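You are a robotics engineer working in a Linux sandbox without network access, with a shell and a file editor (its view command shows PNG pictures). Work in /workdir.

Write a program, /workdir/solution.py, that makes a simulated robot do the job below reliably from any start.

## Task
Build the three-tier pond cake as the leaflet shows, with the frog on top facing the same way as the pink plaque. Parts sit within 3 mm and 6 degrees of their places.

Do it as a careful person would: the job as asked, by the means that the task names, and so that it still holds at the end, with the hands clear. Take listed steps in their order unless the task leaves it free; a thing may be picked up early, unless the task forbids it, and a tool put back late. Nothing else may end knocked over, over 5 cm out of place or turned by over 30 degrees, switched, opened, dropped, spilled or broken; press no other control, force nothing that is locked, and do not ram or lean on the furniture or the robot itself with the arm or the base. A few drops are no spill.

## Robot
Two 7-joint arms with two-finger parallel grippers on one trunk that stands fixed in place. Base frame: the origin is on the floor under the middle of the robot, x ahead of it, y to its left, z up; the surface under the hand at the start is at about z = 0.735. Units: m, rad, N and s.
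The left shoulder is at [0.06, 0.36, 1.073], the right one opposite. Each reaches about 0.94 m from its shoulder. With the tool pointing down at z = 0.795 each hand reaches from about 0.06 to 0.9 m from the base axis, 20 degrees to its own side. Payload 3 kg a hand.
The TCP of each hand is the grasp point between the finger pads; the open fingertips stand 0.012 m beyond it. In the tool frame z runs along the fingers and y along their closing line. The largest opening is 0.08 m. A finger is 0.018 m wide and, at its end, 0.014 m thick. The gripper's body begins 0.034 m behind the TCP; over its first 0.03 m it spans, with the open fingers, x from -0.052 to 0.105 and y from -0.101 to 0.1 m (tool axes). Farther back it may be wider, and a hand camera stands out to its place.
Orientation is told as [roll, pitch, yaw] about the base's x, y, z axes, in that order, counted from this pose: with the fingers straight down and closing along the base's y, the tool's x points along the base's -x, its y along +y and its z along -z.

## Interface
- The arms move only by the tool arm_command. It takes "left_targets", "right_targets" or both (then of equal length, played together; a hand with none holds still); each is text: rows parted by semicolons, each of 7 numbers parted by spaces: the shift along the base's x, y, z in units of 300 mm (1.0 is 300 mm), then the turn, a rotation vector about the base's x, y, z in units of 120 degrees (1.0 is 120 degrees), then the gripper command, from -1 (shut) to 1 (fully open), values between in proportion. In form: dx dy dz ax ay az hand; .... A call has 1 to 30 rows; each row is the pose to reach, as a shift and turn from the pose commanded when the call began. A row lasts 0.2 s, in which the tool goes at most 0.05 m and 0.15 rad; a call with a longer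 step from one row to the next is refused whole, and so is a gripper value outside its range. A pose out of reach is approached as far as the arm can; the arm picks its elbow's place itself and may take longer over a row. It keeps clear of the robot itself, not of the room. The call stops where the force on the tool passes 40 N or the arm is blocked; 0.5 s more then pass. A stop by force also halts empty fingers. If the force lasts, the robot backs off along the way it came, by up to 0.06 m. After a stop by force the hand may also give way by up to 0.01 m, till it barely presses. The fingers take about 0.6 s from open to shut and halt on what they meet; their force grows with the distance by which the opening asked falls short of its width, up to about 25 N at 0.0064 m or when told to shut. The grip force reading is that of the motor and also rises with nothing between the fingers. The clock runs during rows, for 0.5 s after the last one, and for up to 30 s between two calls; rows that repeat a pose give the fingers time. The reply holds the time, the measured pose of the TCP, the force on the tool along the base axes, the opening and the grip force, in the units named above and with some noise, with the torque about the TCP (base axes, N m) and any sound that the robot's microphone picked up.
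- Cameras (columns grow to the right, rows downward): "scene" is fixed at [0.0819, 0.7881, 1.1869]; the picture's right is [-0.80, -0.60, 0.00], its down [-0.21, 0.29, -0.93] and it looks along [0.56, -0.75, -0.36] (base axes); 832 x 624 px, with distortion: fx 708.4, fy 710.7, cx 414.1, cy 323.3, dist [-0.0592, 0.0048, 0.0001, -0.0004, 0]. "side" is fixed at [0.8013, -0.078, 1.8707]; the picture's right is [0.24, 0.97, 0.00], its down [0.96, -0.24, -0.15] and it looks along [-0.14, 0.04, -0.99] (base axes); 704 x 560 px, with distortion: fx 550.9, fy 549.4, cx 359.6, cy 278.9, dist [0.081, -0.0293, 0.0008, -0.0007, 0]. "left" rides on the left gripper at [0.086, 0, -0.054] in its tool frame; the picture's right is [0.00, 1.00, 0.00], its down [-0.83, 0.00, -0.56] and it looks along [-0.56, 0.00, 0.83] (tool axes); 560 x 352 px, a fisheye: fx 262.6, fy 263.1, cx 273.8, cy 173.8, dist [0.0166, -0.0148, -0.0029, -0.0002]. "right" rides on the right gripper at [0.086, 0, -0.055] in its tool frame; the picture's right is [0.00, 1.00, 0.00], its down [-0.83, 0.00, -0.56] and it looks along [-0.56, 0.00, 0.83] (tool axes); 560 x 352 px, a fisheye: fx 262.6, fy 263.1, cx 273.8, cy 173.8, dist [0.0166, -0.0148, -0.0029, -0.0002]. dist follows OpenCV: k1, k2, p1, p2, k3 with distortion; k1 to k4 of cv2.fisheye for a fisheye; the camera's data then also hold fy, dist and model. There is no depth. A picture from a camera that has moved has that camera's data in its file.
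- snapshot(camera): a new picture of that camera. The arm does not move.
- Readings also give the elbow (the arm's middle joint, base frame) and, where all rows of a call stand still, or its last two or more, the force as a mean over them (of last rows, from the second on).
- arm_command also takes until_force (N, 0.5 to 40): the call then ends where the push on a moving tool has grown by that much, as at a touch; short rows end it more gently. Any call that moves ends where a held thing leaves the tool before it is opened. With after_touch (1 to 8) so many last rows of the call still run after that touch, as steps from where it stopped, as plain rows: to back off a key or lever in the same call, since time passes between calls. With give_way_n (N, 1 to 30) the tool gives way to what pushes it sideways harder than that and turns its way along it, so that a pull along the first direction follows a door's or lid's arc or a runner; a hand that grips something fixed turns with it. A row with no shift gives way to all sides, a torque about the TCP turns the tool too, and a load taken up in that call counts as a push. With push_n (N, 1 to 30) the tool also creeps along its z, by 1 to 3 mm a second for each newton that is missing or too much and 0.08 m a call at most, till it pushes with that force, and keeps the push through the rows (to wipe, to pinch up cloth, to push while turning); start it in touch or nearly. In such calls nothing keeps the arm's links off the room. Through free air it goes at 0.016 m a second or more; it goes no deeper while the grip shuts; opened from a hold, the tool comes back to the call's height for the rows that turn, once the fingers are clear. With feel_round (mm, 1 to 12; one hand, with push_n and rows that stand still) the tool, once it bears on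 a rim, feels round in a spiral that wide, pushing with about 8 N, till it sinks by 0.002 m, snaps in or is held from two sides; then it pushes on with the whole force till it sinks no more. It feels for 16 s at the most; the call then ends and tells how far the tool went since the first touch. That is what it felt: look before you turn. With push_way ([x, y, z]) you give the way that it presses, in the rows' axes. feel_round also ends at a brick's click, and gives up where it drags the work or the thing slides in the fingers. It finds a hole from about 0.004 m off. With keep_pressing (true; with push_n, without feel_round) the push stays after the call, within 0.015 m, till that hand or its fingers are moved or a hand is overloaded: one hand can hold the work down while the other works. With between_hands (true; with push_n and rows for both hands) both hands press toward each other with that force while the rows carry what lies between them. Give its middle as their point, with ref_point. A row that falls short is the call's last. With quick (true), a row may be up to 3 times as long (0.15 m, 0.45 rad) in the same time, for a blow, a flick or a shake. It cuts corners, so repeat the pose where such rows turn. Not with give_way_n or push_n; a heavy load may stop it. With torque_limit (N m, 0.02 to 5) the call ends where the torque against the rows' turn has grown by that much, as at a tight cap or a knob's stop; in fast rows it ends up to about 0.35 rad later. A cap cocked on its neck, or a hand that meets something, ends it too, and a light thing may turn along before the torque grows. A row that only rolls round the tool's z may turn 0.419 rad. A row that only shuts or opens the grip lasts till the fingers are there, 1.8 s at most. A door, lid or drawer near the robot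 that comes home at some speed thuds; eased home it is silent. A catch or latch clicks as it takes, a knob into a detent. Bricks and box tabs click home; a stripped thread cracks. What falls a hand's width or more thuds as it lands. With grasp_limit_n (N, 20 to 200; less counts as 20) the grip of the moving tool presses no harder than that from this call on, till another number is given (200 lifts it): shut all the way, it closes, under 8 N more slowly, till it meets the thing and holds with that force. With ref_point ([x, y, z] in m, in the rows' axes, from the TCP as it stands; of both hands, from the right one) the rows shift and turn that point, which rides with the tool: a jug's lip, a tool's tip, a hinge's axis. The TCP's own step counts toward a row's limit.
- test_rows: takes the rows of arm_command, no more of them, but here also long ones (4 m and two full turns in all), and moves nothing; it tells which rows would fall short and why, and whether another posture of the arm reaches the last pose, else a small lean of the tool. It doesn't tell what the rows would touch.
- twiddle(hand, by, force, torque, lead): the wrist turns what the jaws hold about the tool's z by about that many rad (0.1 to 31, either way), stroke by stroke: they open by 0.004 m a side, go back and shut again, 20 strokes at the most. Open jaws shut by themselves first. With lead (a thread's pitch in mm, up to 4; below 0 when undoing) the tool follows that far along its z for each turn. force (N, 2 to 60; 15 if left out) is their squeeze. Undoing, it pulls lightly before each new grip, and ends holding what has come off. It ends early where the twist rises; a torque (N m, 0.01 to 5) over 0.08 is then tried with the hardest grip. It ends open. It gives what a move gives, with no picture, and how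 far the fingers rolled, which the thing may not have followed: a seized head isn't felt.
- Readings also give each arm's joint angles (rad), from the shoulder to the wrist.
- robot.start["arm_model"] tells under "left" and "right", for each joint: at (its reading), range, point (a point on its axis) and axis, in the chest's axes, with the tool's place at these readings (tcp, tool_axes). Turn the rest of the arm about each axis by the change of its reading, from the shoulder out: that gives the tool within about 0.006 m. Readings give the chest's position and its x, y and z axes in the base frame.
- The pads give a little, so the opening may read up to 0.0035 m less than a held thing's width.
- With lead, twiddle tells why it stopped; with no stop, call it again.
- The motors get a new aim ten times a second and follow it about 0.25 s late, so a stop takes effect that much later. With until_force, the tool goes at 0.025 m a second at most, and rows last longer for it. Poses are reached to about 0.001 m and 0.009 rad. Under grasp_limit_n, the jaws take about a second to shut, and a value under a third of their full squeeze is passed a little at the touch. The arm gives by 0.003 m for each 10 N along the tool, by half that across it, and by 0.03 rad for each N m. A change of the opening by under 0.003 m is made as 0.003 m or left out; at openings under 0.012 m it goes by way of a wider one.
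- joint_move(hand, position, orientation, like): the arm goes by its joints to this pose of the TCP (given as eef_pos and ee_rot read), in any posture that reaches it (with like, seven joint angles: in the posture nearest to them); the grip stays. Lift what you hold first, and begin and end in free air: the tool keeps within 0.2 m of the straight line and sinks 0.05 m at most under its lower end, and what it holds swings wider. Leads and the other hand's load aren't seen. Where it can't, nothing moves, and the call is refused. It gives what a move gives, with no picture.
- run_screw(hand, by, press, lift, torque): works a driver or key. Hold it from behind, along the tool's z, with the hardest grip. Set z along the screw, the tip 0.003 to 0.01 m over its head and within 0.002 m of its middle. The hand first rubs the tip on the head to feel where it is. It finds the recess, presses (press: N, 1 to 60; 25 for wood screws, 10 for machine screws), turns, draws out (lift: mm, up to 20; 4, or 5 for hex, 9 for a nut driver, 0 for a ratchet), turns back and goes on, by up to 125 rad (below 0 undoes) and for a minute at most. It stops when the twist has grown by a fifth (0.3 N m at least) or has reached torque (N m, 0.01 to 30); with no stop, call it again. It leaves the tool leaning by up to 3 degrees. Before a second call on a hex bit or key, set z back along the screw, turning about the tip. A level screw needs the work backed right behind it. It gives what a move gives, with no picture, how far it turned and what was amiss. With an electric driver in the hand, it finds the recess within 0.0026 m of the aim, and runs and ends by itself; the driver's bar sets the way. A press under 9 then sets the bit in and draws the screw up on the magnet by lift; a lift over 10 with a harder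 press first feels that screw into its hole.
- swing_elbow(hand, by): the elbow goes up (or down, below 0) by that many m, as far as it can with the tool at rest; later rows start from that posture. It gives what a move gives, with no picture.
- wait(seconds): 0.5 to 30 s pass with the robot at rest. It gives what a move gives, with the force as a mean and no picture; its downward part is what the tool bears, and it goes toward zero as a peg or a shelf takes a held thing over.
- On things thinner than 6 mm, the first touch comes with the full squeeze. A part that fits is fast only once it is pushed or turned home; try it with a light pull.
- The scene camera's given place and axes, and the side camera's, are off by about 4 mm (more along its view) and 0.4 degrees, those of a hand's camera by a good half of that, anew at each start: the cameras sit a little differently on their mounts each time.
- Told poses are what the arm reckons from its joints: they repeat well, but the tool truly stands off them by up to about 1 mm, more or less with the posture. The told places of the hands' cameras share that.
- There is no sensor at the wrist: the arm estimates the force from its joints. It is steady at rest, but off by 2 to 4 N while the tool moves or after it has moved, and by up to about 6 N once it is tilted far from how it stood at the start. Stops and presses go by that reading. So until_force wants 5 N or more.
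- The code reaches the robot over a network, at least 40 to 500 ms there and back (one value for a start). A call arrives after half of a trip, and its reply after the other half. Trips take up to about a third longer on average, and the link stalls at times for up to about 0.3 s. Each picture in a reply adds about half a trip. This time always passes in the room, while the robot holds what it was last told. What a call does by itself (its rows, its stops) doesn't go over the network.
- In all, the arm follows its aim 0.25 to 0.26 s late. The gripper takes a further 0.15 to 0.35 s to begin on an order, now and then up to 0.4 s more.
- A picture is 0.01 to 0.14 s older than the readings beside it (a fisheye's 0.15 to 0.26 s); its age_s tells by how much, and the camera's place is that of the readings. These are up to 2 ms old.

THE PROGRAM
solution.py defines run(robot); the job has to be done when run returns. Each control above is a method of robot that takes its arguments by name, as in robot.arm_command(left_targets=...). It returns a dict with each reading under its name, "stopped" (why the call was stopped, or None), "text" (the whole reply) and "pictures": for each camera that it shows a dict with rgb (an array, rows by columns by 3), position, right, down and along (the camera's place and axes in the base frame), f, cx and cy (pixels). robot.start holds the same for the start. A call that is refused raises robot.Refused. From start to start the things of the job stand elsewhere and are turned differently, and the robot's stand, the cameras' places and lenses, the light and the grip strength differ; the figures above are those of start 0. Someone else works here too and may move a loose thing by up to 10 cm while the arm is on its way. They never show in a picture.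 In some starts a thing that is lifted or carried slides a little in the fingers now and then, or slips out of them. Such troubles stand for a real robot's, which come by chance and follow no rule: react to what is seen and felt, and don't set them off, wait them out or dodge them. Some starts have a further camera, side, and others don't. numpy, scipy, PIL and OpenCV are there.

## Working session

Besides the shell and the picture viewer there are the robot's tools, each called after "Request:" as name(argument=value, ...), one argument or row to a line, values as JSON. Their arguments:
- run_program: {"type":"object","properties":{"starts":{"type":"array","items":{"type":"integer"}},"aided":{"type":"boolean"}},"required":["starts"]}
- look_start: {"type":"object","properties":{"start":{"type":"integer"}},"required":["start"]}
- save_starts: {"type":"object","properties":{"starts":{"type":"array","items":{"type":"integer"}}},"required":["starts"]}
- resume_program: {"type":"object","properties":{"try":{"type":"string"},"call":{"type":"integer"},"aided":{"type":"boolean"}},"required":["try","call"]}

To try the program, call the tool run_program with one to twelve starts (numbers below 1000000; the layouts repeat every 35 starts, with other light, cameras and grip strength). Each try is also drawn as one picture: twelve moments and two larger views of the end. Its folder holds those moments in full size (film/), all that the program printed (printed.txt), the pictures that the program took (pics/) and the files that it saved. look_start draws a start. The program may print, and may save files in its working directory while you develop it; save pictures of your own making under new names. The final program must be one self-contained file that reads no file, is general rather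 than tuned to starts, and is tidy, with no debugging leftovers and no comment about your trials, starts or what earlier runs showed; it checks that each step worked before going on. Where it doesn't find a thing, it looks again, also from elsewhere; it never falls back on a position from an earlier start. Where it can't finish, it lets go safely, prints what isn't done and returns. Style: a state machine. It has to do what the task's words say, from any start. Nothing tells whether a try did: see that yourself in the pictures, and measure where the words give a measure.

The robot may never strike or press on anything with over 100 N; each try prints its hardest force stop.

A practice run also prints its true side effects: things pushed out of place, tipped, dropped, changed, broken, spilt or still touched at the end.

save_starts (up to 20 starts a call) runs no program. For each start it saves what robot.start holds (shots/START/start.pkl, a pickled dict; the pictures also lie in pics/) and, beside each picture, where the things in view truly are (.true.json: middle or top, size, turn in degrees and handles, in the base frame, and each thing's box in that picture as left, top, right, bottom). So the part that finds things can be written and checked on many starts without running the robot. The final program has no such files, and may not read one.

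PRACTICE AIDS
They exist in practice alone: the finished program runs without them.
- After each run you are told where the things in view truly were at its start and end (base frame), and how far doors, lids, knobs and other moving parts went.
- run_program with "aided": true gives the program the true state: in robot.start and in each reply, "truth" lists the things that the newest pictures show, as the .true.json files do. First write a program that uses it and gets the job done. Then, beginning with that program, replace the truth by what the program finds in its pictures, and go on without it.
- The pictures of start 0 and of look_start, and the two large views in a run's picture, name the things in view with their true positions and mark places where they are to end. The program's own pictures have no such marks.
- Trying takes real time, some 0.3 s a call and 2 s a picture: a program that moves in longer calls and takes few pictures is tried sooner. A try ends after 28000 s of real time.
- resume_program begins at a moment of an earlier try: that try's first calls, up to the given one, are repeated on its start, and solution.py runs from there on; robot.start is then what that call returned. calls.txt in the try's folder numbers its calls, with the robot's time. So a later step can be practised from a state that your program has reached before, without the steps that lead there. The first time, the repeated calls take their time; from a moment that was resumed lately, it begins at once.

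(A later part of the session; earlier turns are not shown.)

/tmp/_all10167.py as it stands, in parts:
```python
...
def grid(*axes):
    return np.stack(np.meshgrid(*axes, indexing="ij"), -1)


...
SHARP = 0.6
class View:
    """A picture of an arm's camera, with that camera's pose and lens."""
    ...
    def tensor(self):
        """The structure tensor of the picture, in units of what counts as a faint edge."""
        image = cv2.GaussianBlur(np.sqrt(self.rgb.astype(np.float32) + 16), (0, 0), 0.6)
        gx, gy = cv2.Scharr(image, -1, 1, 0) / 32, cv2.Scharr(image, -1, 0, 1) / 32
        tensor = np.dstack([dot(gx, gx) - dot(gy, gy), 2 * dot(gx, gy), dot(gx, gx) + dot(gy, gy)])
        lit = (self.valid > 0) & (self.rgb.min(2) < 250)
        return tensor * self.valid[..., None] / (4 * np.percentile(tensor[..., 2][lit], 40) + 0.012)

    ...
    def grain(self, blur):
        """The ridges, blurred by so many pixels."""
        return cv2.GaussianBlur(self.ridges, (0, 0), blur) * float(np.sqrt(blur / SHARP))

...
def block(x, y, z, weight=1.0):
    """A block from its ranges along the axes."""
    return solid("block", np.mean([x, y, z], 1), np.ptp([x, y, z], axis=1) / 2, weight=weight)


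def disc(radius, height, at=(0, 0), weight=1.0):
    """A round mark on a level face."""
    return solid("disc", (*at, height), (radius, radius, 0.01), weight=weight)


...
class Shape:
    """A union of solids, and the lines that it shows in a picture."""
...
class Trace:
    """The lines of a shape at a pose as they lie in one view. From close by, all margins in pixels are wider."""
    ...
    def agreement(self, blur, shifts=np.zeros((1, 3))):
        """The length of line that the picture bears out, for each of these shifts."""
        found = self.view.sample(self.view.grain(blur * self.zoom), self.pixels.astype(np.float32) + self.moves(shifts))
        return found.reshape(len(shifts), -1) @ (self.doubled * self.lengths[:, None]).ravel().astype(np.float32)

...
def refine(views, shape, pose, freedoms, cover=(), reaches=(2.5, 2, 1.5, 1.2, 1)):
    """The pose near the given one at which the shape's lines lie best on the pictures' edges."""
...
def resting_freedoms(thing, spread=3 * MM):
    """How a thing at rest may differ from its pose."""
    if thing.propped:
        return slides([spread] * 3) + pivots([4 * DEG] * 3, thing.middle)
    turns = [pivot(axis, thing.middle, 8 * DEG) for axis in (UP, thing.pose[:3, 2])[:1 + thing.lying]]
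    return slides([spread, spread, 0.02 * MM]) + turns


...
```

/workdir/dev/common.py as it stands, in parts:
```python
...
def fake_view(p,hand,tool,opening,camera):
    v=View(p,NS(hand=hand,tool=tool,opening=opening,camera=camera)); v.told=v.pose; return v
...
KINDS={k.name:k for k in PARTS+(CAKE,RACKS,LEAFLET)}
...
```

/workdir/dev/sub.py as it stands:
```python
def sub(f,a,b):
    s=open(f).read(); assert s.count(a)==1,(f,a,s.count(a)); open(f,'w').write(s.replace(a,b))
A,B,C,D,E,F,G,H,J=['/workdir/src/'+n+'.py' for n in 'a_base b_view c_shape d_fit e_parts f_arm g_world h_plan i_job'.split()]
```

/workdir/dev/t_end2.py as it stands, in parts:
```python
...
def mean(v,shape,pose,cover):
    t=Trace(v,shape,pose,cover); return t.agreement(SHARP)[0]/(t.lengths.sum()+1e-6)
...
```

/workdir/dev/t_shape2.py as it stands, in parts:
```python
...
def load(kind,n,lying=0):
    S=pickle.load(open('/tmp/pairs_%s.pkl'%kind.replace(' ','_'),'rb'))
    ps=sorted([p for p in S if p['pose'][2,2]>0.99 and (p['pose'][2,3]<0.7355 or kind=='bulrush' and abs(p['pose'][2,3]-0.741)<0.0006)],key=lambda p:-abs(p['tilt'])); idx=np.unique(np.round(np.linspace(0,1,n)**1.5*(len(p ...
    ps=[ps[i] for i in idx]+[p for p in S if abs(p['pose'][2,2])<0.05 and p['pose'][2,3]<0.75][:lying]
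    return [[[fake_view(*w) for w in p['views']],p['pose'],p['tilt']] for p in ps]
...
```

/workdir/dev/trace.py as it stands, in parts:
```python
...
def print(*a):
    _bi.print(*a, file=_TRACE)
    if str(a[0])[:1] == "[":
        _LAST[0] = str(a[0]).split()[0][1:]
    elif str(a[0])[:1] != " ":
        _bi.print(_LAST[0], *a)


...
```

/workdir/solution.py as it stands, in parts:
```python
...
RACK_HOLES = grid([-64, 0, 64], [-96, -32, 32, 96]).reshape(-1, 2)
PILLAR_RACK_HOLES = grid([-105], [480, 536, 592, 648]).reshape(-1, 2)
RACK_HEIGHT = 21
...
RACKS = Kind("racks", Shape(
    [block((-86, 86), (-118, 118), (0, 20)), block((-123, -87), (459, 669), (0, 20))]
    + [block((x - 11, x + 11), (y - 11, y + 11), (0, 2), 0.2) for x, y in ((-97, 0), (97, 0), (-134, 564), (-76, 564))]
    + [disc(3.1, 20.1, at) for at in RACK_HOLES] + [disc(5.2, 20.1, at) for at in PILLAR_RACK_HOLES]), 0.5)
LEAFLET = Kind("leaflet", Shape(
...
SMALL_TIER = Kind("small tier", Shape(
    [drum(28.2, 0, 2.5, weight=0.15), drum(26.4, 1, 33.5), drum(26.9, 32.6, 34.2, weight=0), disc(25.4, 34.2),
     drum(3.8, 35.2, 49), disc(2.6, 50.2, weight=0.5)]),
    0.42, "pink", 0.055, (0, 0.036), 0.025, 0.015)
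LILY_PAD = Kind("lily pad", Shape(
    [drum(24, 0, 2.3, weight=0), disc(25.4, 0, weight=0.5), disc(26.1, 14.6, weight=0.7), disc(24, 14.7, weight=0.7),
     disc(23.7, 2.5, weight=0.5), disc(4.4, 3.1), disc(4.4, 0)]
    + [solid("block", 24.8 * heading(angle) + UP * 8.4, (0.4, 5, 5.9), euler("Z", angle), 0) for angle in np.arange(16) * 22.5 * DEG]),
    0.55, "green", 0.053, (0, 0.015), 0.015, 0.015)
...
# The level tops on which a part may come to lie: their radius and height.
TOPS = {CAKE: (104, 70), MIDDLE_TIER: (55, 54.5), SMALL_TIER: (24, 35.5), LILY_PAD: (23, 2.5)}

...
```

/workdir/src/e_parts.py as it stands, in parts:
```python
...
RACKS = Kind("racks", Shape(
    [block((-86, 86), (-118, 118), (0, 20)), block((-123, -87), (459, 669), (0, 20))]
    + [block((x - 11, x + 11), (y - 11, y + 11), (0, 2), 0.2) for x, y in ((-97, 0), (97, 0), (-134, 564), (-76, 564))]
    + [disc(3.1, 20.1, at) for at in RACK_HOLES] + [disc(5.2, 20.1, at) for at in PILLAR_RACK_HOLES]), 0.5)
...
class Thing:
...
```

```bash
cd /workdir && export OPENBLAS_NUM_THREADS=1 && cat > dev/t_shape3.py <<'E'
from common import *
import functools
View.tensor=property(functools.lru_cache(70)(View.tensor.fget.__wrapped__)); View.grain=functools.lru_cache(140)(View.grain.__wrapped__)
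S=pickle.load(open('/tmp/pairs_survey.pkl','rb'))
data=[]
for s in S[:7]:
    T=[Thing(KINDS[n],p) for n,p in s['things']]
    vs=[fake_view(*w) for w in s['views']]
    vs=sorted(vs,key=lambda v:-Trace(v,RACKS.shape,T[1].pose).lengths.sum())[:7]
    data.append([vs,T[1].pose,[t for t in T if t is not T[1] and t is not T[2]]])
def racks(p):
    RH=grid(np.array([-1,0,1])*p['px'],np.array([-1.5,-.5,.5,1.5])*p['px']).reshape(-1,2)
    PH=grid([p['qx']],p['qy']+np.array([-1.5,-.5,.5,1.5])*p['qp']).reshape(-1,2)
    return Shape([block((-p['a'],p['a']),(-p['b'],p['b']),(0,p['h'])),block((p['qx']-p['c'],p['qx']+p['c']),(p['qy']-p['d'],p['qy']+p['d']),(0,p['h']))]
      +[block((x-11,x+11),(y-11,y+11),(0,2),0.2) for x,y in ((-p['a']-11,0),(p['a']+11,0),(p['qx']-p['c']-11,p['qy']),(p['qx']+p['c']+11,p['qy']))]
      +[disc(p['r'],p['h']+0.1,at) for at in RH]+[disc(p['r2'],p['h']+0.1,at) for at in PH])
def score(sh,show=False):
    tot=[]
    for d in data:
        vs,pose,cover=d; po=refine(vs,sh,pose,resting_freedoms(Thing(RACKS,pose)),cover[:1],(2.5,1.5,1) if show else (1.2,))
        if show: d[1]=po
        tr=[Trace(v,sh,po,cover[:1]) for v in vs]; tot.append(sum(x.agreement(SHARP)[0] for x in tr)/sum(x.lengths.sum() for x in tr))
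    if show: print(np.round(tot,2),flush=True)
    return np.mean(tot)
P=dict(a=86,b=118,h=20,px=64,qx=-105,qy=564,qp=56,c=18,d=105,r=3.1,r2=5.2)
for step in (0.8,0.4,0.2):
    score(racks(P),True); best=score(racks(P))
    for k in P:
        for d in (step,-step):
            while (s:=score(racks({**P,k:P[k]+d})))>best+3e-4: best=s; P[k]=round(P[k]+d,3)
    print(P,flush=True)
score(racks(P),True)
E
cd dev; timeout 570 python t_shape3.py
```

```text
[1.09 0.98 1.01 0.89 0.97 0.88 0.99]
{'a': 86, 'b': 118, 'h': 20.8, 'px': 64, 'qx': -105, 'qy': 564.8, 'qp': 56, 'c': 18, 'd': 104.2, 'r': 2.3, 'r2': 5.2}
[1.18 1.05 1.17 0.95 1.1  0.95 1.14]
{'a': 86, 'b': 118, 'h': 21.2, 'px': 64, 'qx': -105, 'qy': 564.8, 'qp': 56, 'c': 18, 'd': 104.2, 'r': 2.7, 'r2': 5.6}
[1.2  1.05 1.18 0.95 1.1  0.96 1.15]
{'a': 86, 'b': 117.8, 'h': 21.0, 'px': 64, 'qx': -105, 'qy': 564.6, 'qp': 56, 'c': 17.8, 'd': 104.2, 'r': 2.7, 'r2': 5.6}
[1.2  1.05 1.18 0.95 1.1  0.98 1.16]
```

```bash
cd /workdir && export OPENBLAS_NUM_THREADS=1 && PYTHONPATH=dev python - <<'E'
from sub import *
sub(E,'''    [block((-86, 86), (-118, 118), (0, 20)), block((-123, -87), (459, 669), (0, 20))]''','''    [block((-86, 86), (-118, 118), (0, RACK_HEIGHT)), block((-123, -87), (460.4, 668.8), (0, RACK_HEIGHT))]''')
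sub(E,'''    + [disc(3.1, 20.1, at) for at in RACK_HOLES] + [disc(5.2, 20.1, at) for at in PILLAR_RACK_HOLES]), 0.5)''','''    + [disc(2.7, RACK_HEIGHT + 0.1, at) for at in RACK_HOLES]
    + [disc(5.6, RACK_HEIGHT + 0.1, at) for at in PILLAR_RACK_HOLES]), 0.5)''')
sub(E,'grid([-105], [480, 536, 592, 648])','grid([-105], 480.6 + 56 * np.arange(4))')
sub(E,'MIDDLE_TIER: (55, 54.5), SMALL_TIER: (24, 35.5), LILY_PAD: (23, 2.5)','MIDDLE_TIER: (55, 55), SMALL_TIER: (24, 35.5), LILY_PAD: (23, 3)')
E
cat dev/build.sh; dev/build.sh dev/trace.py; python -c "import ast;ast.parse(open('solution.py').read())"; wc -l solution.py
```

```text
#!/bin/bash
# usage: build.sh [extra files]; writes solution.py = src + extras + recorder
cd /workdir; cat src/*.py "$@" dev/recorder.py > solution.py; python -m py_compile solution.py && wc -l solution.py
2263 solution.py
2263 solution.py
```

Request:
run_program(
  starts=[140,141,142,144,145,147,148,149],
)

```text
start 140: the program ran to its end; ended at 810 s after 517 calls; force stops 0; side effects: none; picture: runs/024_start140/film.png
truly, at the start (base frame, m): large show cake middle [0.685, 0.02, 0.771], turned -90.0 degrees; cake pillar middle [0.826, 0.407, 0.765], turned 55.0 degrees; cake pillar middle [0.91, 0.291, 0.765], turned 166.0 degrees; cake pillar middle [0.497, 0.27, 0.765], turned 54.0 degrees; cake pillar middle [0.541, 0.418, 0.765], turned 71.0 degrees; middle cake tier middle [0.726, 0.274, 0.787], turned -89.0 degrees; small cake tier middle [0.875, 0.168, 0.76], turned 46.0 degrees; lily pad middle [0.66, 0.436, 0.742], turned -27.0 degrees; sugar frog middle [0.54, -0.346, 0.754], turned -70.0 degrees; white sugar lily middle [0.822, -0.387, 0.753], turned -168.0 degrees; pink sugar lily middle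 [0.505, 0.1, 0.755], turned -91.0 degrees; yellow sugar lily middle [0.478, -0.034, 0.755], turned 38.0 degrees; white sugar lily middle [0.675, -0.135, 0.753], turned 15.0 degrees; yellow sugar lily middle [0.528, -0.259, 0.755], turned 44.0 degrees; white sugar lily middle [0.501, 0.183, 0.753], turned 33.0 degrees; pink sugar lily middle [0.511, -0.097, 0.755], turned -45.0 degrees
truly, at the end (base frame, m): large show cake middle [0.685, 0.02, 0.771], turned -90.0 degrees; cake pillar middle [0.715, -0.01, 0.821], turned 26.0 degrees; cake pillar middle [0.654, 0.05, 0.821], turned -59.0 degrees; cake pillar middle [0.715, 0.05, 0.821], turned 10.0 degrees; cake pillar middle [0.654, -0.01, 0.821], turned 56.0 degrees; middle cake tier middle [0.685, 0.02, 0.894], turned -90.0 degrees; small cake tier middle [0.685, 0.02, 0.957], turned 1.0 degrees; lily pad middle [0.684, 0.02, 0.975], turned -86.0 degrees; sugar frog middle [0.684, 0.02, 0.99], turned -91.0 degrees; white sugar lily middle [0.727, 0.02, 0.9], turned -152.0 degrees; pink sugar lily middle [0.7, -0.068, 0.811], turned 104.0 degrees; yellow sugar lily middle [0.628, -0.048, 0.811], turned -78.0 degrees; white sugar lily middle [0.684, -0.023, 0.9], turned 12.0 degrees; yellow sugar lily middle [0.628, 0.088, 0.811], turned 132.0 degrees; white sugar lily middle [0.685, 0.063, 0.9], turned 57.0 degrees; pink sugar lily middle [0.701, 0.107, 0.811], turned -18.0 degrees
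516 The pond cake is built.
516 calls 518 wall 1158 in calls 1054

start 141: the program ran to its end; ended at 1006 s after 563 calls; force stops 0; side effects: none; picture: runs/024_start141/film.png
truly, at the start (base frame, m): large show cake middle [0.584, 0.014, 0.771], turned -88.0 degrees; cake pillar middle [0.635, 0.421, 0.765], turned 2.0 degrees; cake pillar middle [0.779, 0.418, 0.765], turned 174.0 degrees; cake pillar middle [0.741, 0.185, 0.765], turned -157.0 degrees; cake pillar middle [0.784, 0.15, 0.765], turned 30.0 degrees; middle cake tier middle [0.593, 0.268, 0.787], turned 90.0 degrees; small cake tier middle [0.381, 0.3, 0.76], turned 83.0 degrees; lily pad middle [0.568, 0.441, 0.742], turned -136.0 degrees; sugar frog middle [0.421, -0.188, 0.754], turned -105.0 degrees; white sugar lily middle [0.673, -0.434, 0.753], turned 135.0 degrees; pink sugar lily middle [0.404, -0.054, 0.755], turned -54.0 degrees; yellow sugar lily middle [0.391, -0.121, 0.755], turned -124.0 degrees; white sugar lily middle [0.462, -0.316, 0.753], turned 157.0 degrees; yellow sugar lily middle [0.397, 0.083, 0.755], turned 3.0 degrees; white sugar lily middle [0.627, -0.433, 0.753], turned 116.0 degrees; pink sugar lily middle [0.438, -0.258, 0.755], turned -35.0 degrees
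truly, at the end (base frame, m): large show cake middle [0.584, 0.014, 0.771], turned -88.0 degrees; cake pillar middle [0.615, -0.015, 0.821], turned -85.0 degrees; cake pillar middle [0.552, 0.043, 0.821], turned 44.0 degrees; cake pillar middle [0.555, -0.018, 0.821], turned 175.0 degrees; cake pillar middle [0.613, 0.046, 0.821], turned 3.0 degrees; middle cake tier middle [0.584, 0.014, 0.894], turned 92.0 degrees; small cake tier middle [0.583, 0.013, 0.957], turned 56.0 degrees; lily pad middle [0.584, 0.013, 0.975], turned 122.0 degrees; sugar frog middle [0.583, 0.013, 0.99], turned -88.0 degrees; white sugar lily middle [0.582, 0.056, 0.9], turned -171.0 degrees; pink sugar lily middle [0.596, 0.102, 0.811], turned 14.0 degrees; yellow sugar lily middle [0.53, -0.056, 0.811], turned -121.0 degrees; white sugar lily middle [0.585, -0.029, 0.9], turned -101.0 degrees; yellow sugar lily middle [0.524, 0.08, 0.811], turned 89.0 degrees; white sugar lily middle [0.626, 0.015, 0.9], turned 74.0 degrees; pink sugar lily middle [0.603, -0.072, 0.811], turned -165.0 degrees
111 Setback: the left arm did not get there: stopped in row 2 (left hand): the held thing left the tool; the commanded pose is now the measured one
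112 The pillar is not where it should be.
561 The pond cake is built.
561 calls 564 wall 1371 in calls 1266

start 142: the program ran to its end; ended at 791 s after 518 calls; force stops 0; side effects: none; picture: runs/024_start142/film.png
truly, at the start (base frame, m): large show cake middle [0.569, 0.025, 0.771], turned -87.0 degrees; cake pillar middle [0.521, 0.382, 0.765], turned 123.0 degrees; cake pillar middle [0.69, 0.277, 0.765], turned -103.0 degrees; cake pillar middle [0.407, 0.308, 0.765], turned -160.0 degrees; cake pillar middle [0.4, 0.242, 0.765], turned -100.0 degrees; middle cake tier middle [0.57, 0.251, 0.787], turned 94.0 degrees; small cake tier middle [0.761, 0.207, 0.76], turned 25.0 degrees; lily pad middle [0.408, 0.398, 0.742], turned 122.0 degrees; sugar frog middle [0.431, -0.347, 0.754], turned 123.0 degrees; white sugar lily middle [0.459, -0.463, 0.753], turned -31.0 degrees; pink sugar lily middle [0.413, -0.287, 0.755], turned 177.0 degrees; yellow sugar lily middle [0.432, -0.166, 0.755], turned 160.0 degrees; white sugar lily middle [0.732, -0.342, 0.753], turned 166.0 degrees; yellow sugar lily middle [0.747, 0.101, 0.755], turned -88.0 degrees; white sugar lily middle [0.476, -0.216, 0.753], turned 26.0 degrees; pink sugar lily middle [0.397, -0.229, 0.755], turned 57.0 degrees
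truly, at the end (base frame, m): large show cake middle [0.569, 0.025, 0.771], turned -87.0 degrees; cake pillar middle [0.54, -0.006, 0.821], turned 81.0 degrees; cake pillar middle [0.536, 0.054, 0.821], turned -130.0 degrees; cake pillar middle [0.601, -0.003, 0.821], turned 173.0 degrees; cake pillar middle [0.597, 0.057, 0.821], turned -127.0 degrees; middle cake tier middle [0.568, 0.026, 0.894], turned 93.0 degrees; small cake tier middle [0.568, 0.026, 0.957], turned -3.0 degrees; lily pad middle [0.568, 0.026, 0.975], turned 80.0 degrees; sugar frog middle [0.568, 0.026, 0.99], turned -87.0 degrees; white sugar lily middle [0.571, -0.017, 0.9], turned -164.0 degrees; pink sugar lily middle [0.579, 0.114, 0.811], turned -135.0 degrees; yellow sugar lily middle [0.508, 0.091, 0.811], turned -135.0 degrees; white sugar lily middle [0.566, 0.069, 0.9], turned 15.0 degrees; yellow sugar lily middle [0.515, -0.046, 0.811], turned -60.0 degrees; white sugar lily middle [0.611, 0.028, 0.9], turned 15.0 degrees; pink sugar lily middle [0.48, 0.021, 0.811], turned 60.0 degrees
517 The pond cake is built.
517 calls 519 wall 1124 in calls 1019

start 144: the program ran to its end; ended at 768 s after 523 calls; force stops 0; side effects: none; picture: runs/024_start144/film.png
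truly, at the start (base frame, m): large show cake middle [0.581, -0.002, 0.771], turned -91.0 degrees; cake pillar middle [0.7, 0.41, 0.765], turned 102.0 degrees; cake pillar middle [0.782, 0.428, 0.765], turned 94.0 degrees; cake pillar middle [0.401, 0.163, 0.765], turned -7.0 degrees; cake pillar middle [0.825, 0.047, 0.765], turned 25.0 degrees; middle cake tier middle [0.732, 0.262, 0.787], turned 33.0 degrees; small cake tier middle [0.583, 0.289, 0.76], turned -9.0 degrees; lily pad middle [0.596, 0.43, 0.742], turned 28.0 degrees; sugar frog middle [0.413, -0.188, 0.754], turned 153.0 degrees; white sugar lily middle [0.467, -0.402, 0.753], turned -20.0 degrees; pink sugar lily middle [0.482, -0.451, 0.755], turned -12.0 degrees; yellow sugar lily middle [0.415, -0.36, 0.755], turned 31.0 degrees; white sugar lily middle [0.415, -0.266, 0.753], turned 9.0 degrees; yellow sugar lily middle [0.417, -0.108, 0.755], turned 174.0 degrees; white sugar lily middle [0.407, 0.08, 0.753], turned -150.0 degrees; pink sugar lily middle [0.583, -0.4, 0.755], turned -134.0 degrees
truly, at the end (base frame, m): large show cake middle [0.581, -0.002, 0.771], turned -91.0 degrees; cake pillar middle [0.611, -0.033, 0.821], turned 57.0 degrees; cake pillar middle [0.551, 0.029, 0.821], turned 4.0 degrees; cake pillar middle [0.612, 0.028, 0.821], turned -8.0 degrees; cake pillar middle [0.55, -0.032, 0.821], turned -155.0 degrees; middle cake tier middle [0.581, -0.002, 0.894], turned -1.0 degrees; small cake tier middle [0.581, -0.002, 0.957], turned -40.0 degrees; lily pad middle [0.581, -0.002, 0.975], turned -78.0 degrees; sugar frog middle [0.58, -0.002, 0.99], turned -90.0 degrees; white sugar lily middle [0.623, -0.002, 0.9], turned -3.0 degrees; pink sugar lily middle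 [0.596, -0.089, 0.811], turned -154.0 degrees; yellow sugar lily middle [0.525, 0.067, 0.811], turned 132.0 degrees; white sugar lily middle [0.581, 0.04, 0.9], turned 71.0 degrees; yellow sugar lily middle [0.524, -0.069, 0.811], turned 71.0 degrees; white sugar lily middle [0.58, -0.045, 0.9], turned 161.0 degrees; pink sugar lily middle [0.598, 0.086, 0.811], turned -124.0 degrees
521 The pond cake is built.
521 calls 524 wall 1099 in calls 997

start 145: the program ran to its end; ended at 960 s after 556 calls; force stops 0; side effects: none; picture: runs/024_start145/film.png
truly, at the start (base frame, m): large show cake middle [0.58, -0.077, 0.771], turned -90.0 degrees; cake pillar middle [0.403, 0.227, 0.765], turned -119.0 degrees; cake pillar middle [0.55, 0.212, 0.745], turned -75.0 degrees; cake pillar middle [0.391, 0.045, 0.765], turned -112.0 degrees; cake pillar middle [0.562, 0.151, 0.765], turned 100.0 degrees; middle cake tier middle [0.815, 0.129, 0.787], turned 0.0 degrees; small cake tier middle [0.691, 0.166, 0.76], turned -49.0 degrees; lily pad middle [0.42, 0.304, 0.742], turned 51.0 degrees; sugar frog middle [0.388, -0.147, 0.754], turned 154.0 degrees; white sugar lily middle [0.6, -0.545, 0.753], turned -145.0 degrees; pink sugar lily middle [0.398, -0.339, 0.755], turned -132.0 degrees; yellow sugar lily middle [0.423, -0.505, 0.755], turned 14.0 degrees; white sugar lily middle [0.391, -0.257, 0.753], turned 20.0 degrees; yellow sugar lily middle [0.464, -0.283, 0.755], turned 168.0 degrees; white sugar lily middle [0.497, -0.236, 0.753], turned 29.0 degrees; pink sugar lily middle [0.484, -0.422, 0.755], turned -105.0 degrees
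truly, at the end (base frame, m): large show cake middle [0.58, -0.077, 0.771], turned -90.0 degrees; cake pillar middle [0.611, -0.108, 0.821], turned -135.0 degrees; cake pillar middle [0.611, -0.047, 0.821], turned 153.0 degrees; cake pillar middle [0.55, -0.108, 0.821], turned -112.0 degrees; cake pillar middle [0.55, -0.047, 0.821], turned 158.0 degrees; middle cake tier middle [0.581, -0.077, 0.894], turned 0.0 degrees; small cake tier middle [0.58, -0.077, 0.957], turned -65.0 degrees; lily pad middle [0.58, -0.077, 0.975], turned 21.0 degrees; sugar frog middle [0.58, -0.077, 0.99], turned -90.0 degrees; white sugar lily middle [0.581, -0.034, 0.9], turned -93.0 degrees; pink sugar lily middle [0.596, -0.165, 0.811], turned 132.0 degrees; yellow sugar lily middle [0.523, -0.145, 0.811], turned 101.0 degrees; white sugar lily middle [0.581, -0.121, 0.9], turned 71.0 degrees; yellow sugar lily middle [0.523, -0.009, 0.811], turned -108.0 degrees; white sugar lily middle [0.624, -0.078, 0.9], turned 101.0 degrees; pink sugar lily middle [0.491, -0.077, 0.811], turned 27.0 degrees
555 The pond cake is built.
555 calls 557 wall 1291 in calls 1176

start 147: the program ran to its end; ended at 997 s after 681 calls; force stops 0; side effects: none; picture: runs/024_start147/film.png
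truly, at the start (base frame, m): large show cake middle [0.733, -0.091, 0.771], turned -89.0 degrees; cake pillar middle [0.66, 0.374, 0.765], turned -162.0 degrees; cake pillar middle [0.681, 0.124, 0.765], turned -164.0 degrees; cake pillar middle [0.549, 0.097, 0.765], turned 157.0 degrees; cake pillar middle [0.945, 0.319, 0.765], turned -65.0 degrees; middle cake tier middle [0.917, 0.161, 0.787], turned 157.0 degrees; small cake tier middle [0.809, 0.335, 0.76], turned 121.0 degrees; lily pad middle [0.551, 0.184, 0.742], turned -165.0 degrees; sugar frog middle [0.54, -0.26, 0.754], turned 40.0 degrees; white sugar lily middle [0.563, -0.157, 0.753], turned -82.0 degrees; pink sugar lily middle [0.625, -0.342, 0.755], turned 154.0 degrees; yellow sugar lily middle [0.795, -0.504, 0.755], turned -26.0 degrees; white sugar lily middle [0.606, -0.268, 0.753], turned 179.0 degrees; yellow sugar lily middle [0.568, -0.507, 0.755], turned 108.0 degrees; white sugar lily middle [0.577, -0.452, 0.753], turned 77.0 degrees; pink sugar lily middle [0.735, -0.553, 0.755], turned 108.0 degrees
truly, at the end (base frame, m): large show cake middle [0.733, -0.091, 0.771], turned -89.0 degrees; cake pillar middle [0.703, -0.122, 0.821], turned 49.0 degrees; cake pillar middle [0.702, -0.061, 0.821], turned 137.0 degrees; cake pillar middle [0.764, -0.121, 0.821], turned 159.0 degrees; cake pillar middle [0.763, -0.06, 0.821], turned 109.0 degrees; middle cake tier middle [0.732, -0.09, 0.894], turned -179.0 degrees; small cake tier middle [0.732, -0.09, 0.957], turned 32.0 degrees; lily pad middle [0.732, -0.089, 0.975], turned 165.0 degrees; sugar frog middle [0.732, -0.09, 0.99], turned -89.0 degrees; white sugar lily middle [0.776, -0.089, 0.9], turned -76.0 degrees;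 pink sugar lily middle [0.75, -0.179, 0.811], turned 58.0 degrees; yellow sugar lily middle [0.677, -0.16, 0.811], turned 73.0 degrees; white sugar lily middle [0.733, -0.133, 0.9], turned 72.0 degrees; yellow sugar lily middle [0.674, -0.024, 0.811], turned 164.0 degrees; white sugar lily middle [0.732, -0.048, 0.9], turned 170.0 degrees; pink sugar lily middle [0.747, -0.004, 0.811], turned 148.0 degrees
141 Setback: the pillar does not go into its seat
205 Setback: the pillar does not go into its seat
679 The pond cake is built.
679 calls 682 wall 1487 in calls 1374

start 148: the program ran to its end; ended at 1103 s after 667 calls; force stops 0; side effects: none; picture: runs/024_start148/film.png
truly, at the start (base frame, m): large show cake middle [0.635, 0.02, 0.771], turned -90.0 degrees; cake pillar middle [0.653, 0.474, 0.765], turned 78.0 degrees; cake pillar middle [0.435, 0.153, 0.765], turned -97.0 degrees; cake pillar middle [0.472, -0.024, 0.765], turned 121.0 degrees; cake pillar middle [0.628, 0.292, 0.765], turned 76.0 degrees; middle cake tier middle [0.765, 0.296, 0.787], turned -81.0 degrees; small cake tier middle [0.453, 0.298, 0.76], turned -3.0 degrees; lily pad middle [0.629, 0.372, 0.742], turned 87.0 degrees; sugar frog middle [0.468, -0.356, 0.754], turned 88.0 degrees; white sugar lily middle [0.462, -0.174, 0.753], turned 93.0 degrees; pink sugar lily middle [0.444, -0.089, 0.755], turned -31.0 degrees; yellow sugar lily middle [0.762, -0.154, 0.755], turned -55.0 degrees; white sugar lily middle [0.673, -0.437, 0.746], turned 4.0 degrees; yellow sugar lily middle [0.541, -0.474, 0.755], turned 67.0 degrees; white sugar lily middle [0.535, -0.207, 0.753], turned -141.0 degrees; pink sugar lily middle [0.526, -0.308, 0.755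], turned 160.0 degrees
truly, at the end (base frame, m): large show cake middle [0.635, 0.02, 0.771], turned -90.0 degrees; cake pillar middle [0.666, -0.011, 0.821], turned 124.0 degrees; cake pillar middle [0.666, 0.05, 0.821], turned -112.0 degrees; cake pillar middle [0.605, 0.05, 0.821], turned 120.0 degrees; cake pillar middle [0.605, -0.011, 0.821], turned 45.0 degrees; middle cake tier middle [0.636, 0.02, 0.894], turned -90.0 degrees; small cake tier middle [0.635, 0.02, 0.957], turned -3.0 degrees; lily pad middle [0.635, 0.019, 0.975], turned 57.0 degrees; sugar frog middle [0.635, 0.019, 0.99], turned -90.0 degrees; white sugar lily middle [0.635, 0.063, 0.9], turned 147.0 degrees; pink sugar lily middle [0.65, 0.108, 0.811], turned 43.0 degrees; yellow sugar lily middle [0.578, -0.048, 0.811], turned -3.0 degrees; white sugar lily middle [0.636, -0.023, 0.9], turned -138.0 degrees; yellow sugar lily middle [0.578, 0.088, 0.811], turned 117.0 degrees; white sugar lily middle [0.593, 0.02, 0.9], turned 28.0 degrees; pink sugar lily middle [0.65, -0.068, 0.811], turned 165.0 degrees
307 Setback: the pink lily does not go into its seat
401 The pink lily is not where it should be.
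666 The pond cake is built.
666 calls 668 wall 1570 in calls 1445

start 149: the program ran to its end; ended at 1819 s after 986 calls; force stops 0; side effects: pond white0 on the floor; picture: runs/024_start149/film.png
truly, at the start (base frame, m): large show cake middle [0.685, -0.08, 0.771], turned -90.0 degrees; cake pillar middle [0.51, 0.098, 0.765], turned 93.0 degrees; cake pillar middle [0.497, -0.03, 0.765], turned -170.0 degrees; cake pillar middle [0.518, -0.08, 0.765], turned 102.0 degrees; cake pillar middle [0.752, 0.352, 0.765], turned 44.0 degrees; middle cake tier middle [0.82, 0.194, 0.787], turned -147.0 degrees; small cake tier middle [0.885, 0.354, 0.76], turned -158.0 degrees; lily pad middle [0.661, 0.279, 0.742], turned 34.0 degrees; sugar frog middle [0.496, -0.256, 0.754], turned 125.0 degrees; white sugar lily middle [0.501, -0.329, 0.753], turned -140.0 degrees; pink sugar lily middle [0.502, -0.185, 0.755], turned 152.0 degrees; yellow sugar lily middle [0.825, -0.361, 0.755], turned -125.0 degrees; white sugar lily middle [0.716, -0.527, 0.753], turned 53.0 degrees; yellow sugar lily middle [0.502, -0.428, 0.755], turned -46.0 degrees; white sugar lily middle [0.551, -0.469, 0.753], turned -119.0 degrees; pink sugar lily middle [0.492, -0.479, 0.755], turned -88.0 degrees
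truly, at the end (base frame, m): large show cake middle [0.685, -0.08, 0.771], turned -90.0 degrees; cake pillar middle [0.716, -0.049, 0.821], turned 93.0 degrees; cake pillar middle [0.716, -0.11, 0.821], turned 145.0 degrees; cake pillar middle [0.655, -0.11, 0.821], turned 87.0 degrees; cake pillar middle [0.655, -0.049, 0.821], turned -75.0 degrees; middle cake tier middle [0.686, -0.079, 0.894], turned 180.0 degrees; small cake tier middle [0.885, 0.354, 0.76], turned -158.0 degrees; lily pad middle [0.661, 0.279, 0.742], turned 34.0 degrees; sugar frog middle [0.496, -0.256, 0.754], turned 125.0 degrees; white sugar lily middle [0.339, -0.252, 0.011], turned 113.0 degrees; pink sugar lily middle [0.596, -0.08, 0.811], turned 162.0 degrees; yellow sugar lily middle [0.628, -0.148, 0.811], turned -93.0 degrees; white sugar lily middle [0.729, -0.079, 0.9], turned -3.0 degrees; yellow sugar lily middle [0.628, -0.011, 0.811], turned 57.0 degrees; white sugar lily middle [0.686, -0.036, 0.9], turned -17.0 degrees; pink sugar lily middle [0.7, -0.168, 0.811], turned -52.0 degrees
284 Setback: the right arm did not get there: stopped (right hand): the held thing left the tool; the commanded pose is now the measured one
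286 The pink lily is not where it should be.
557 The white lily is not where it should be.
984 Step 6 can't be done: a part is missing or can't be got at.
984 Not done: white lily (step 6), small tier (step 7), lily pad (step 8), frog (step 9).
984 calls 987 wall 2383 in calls 1937
```

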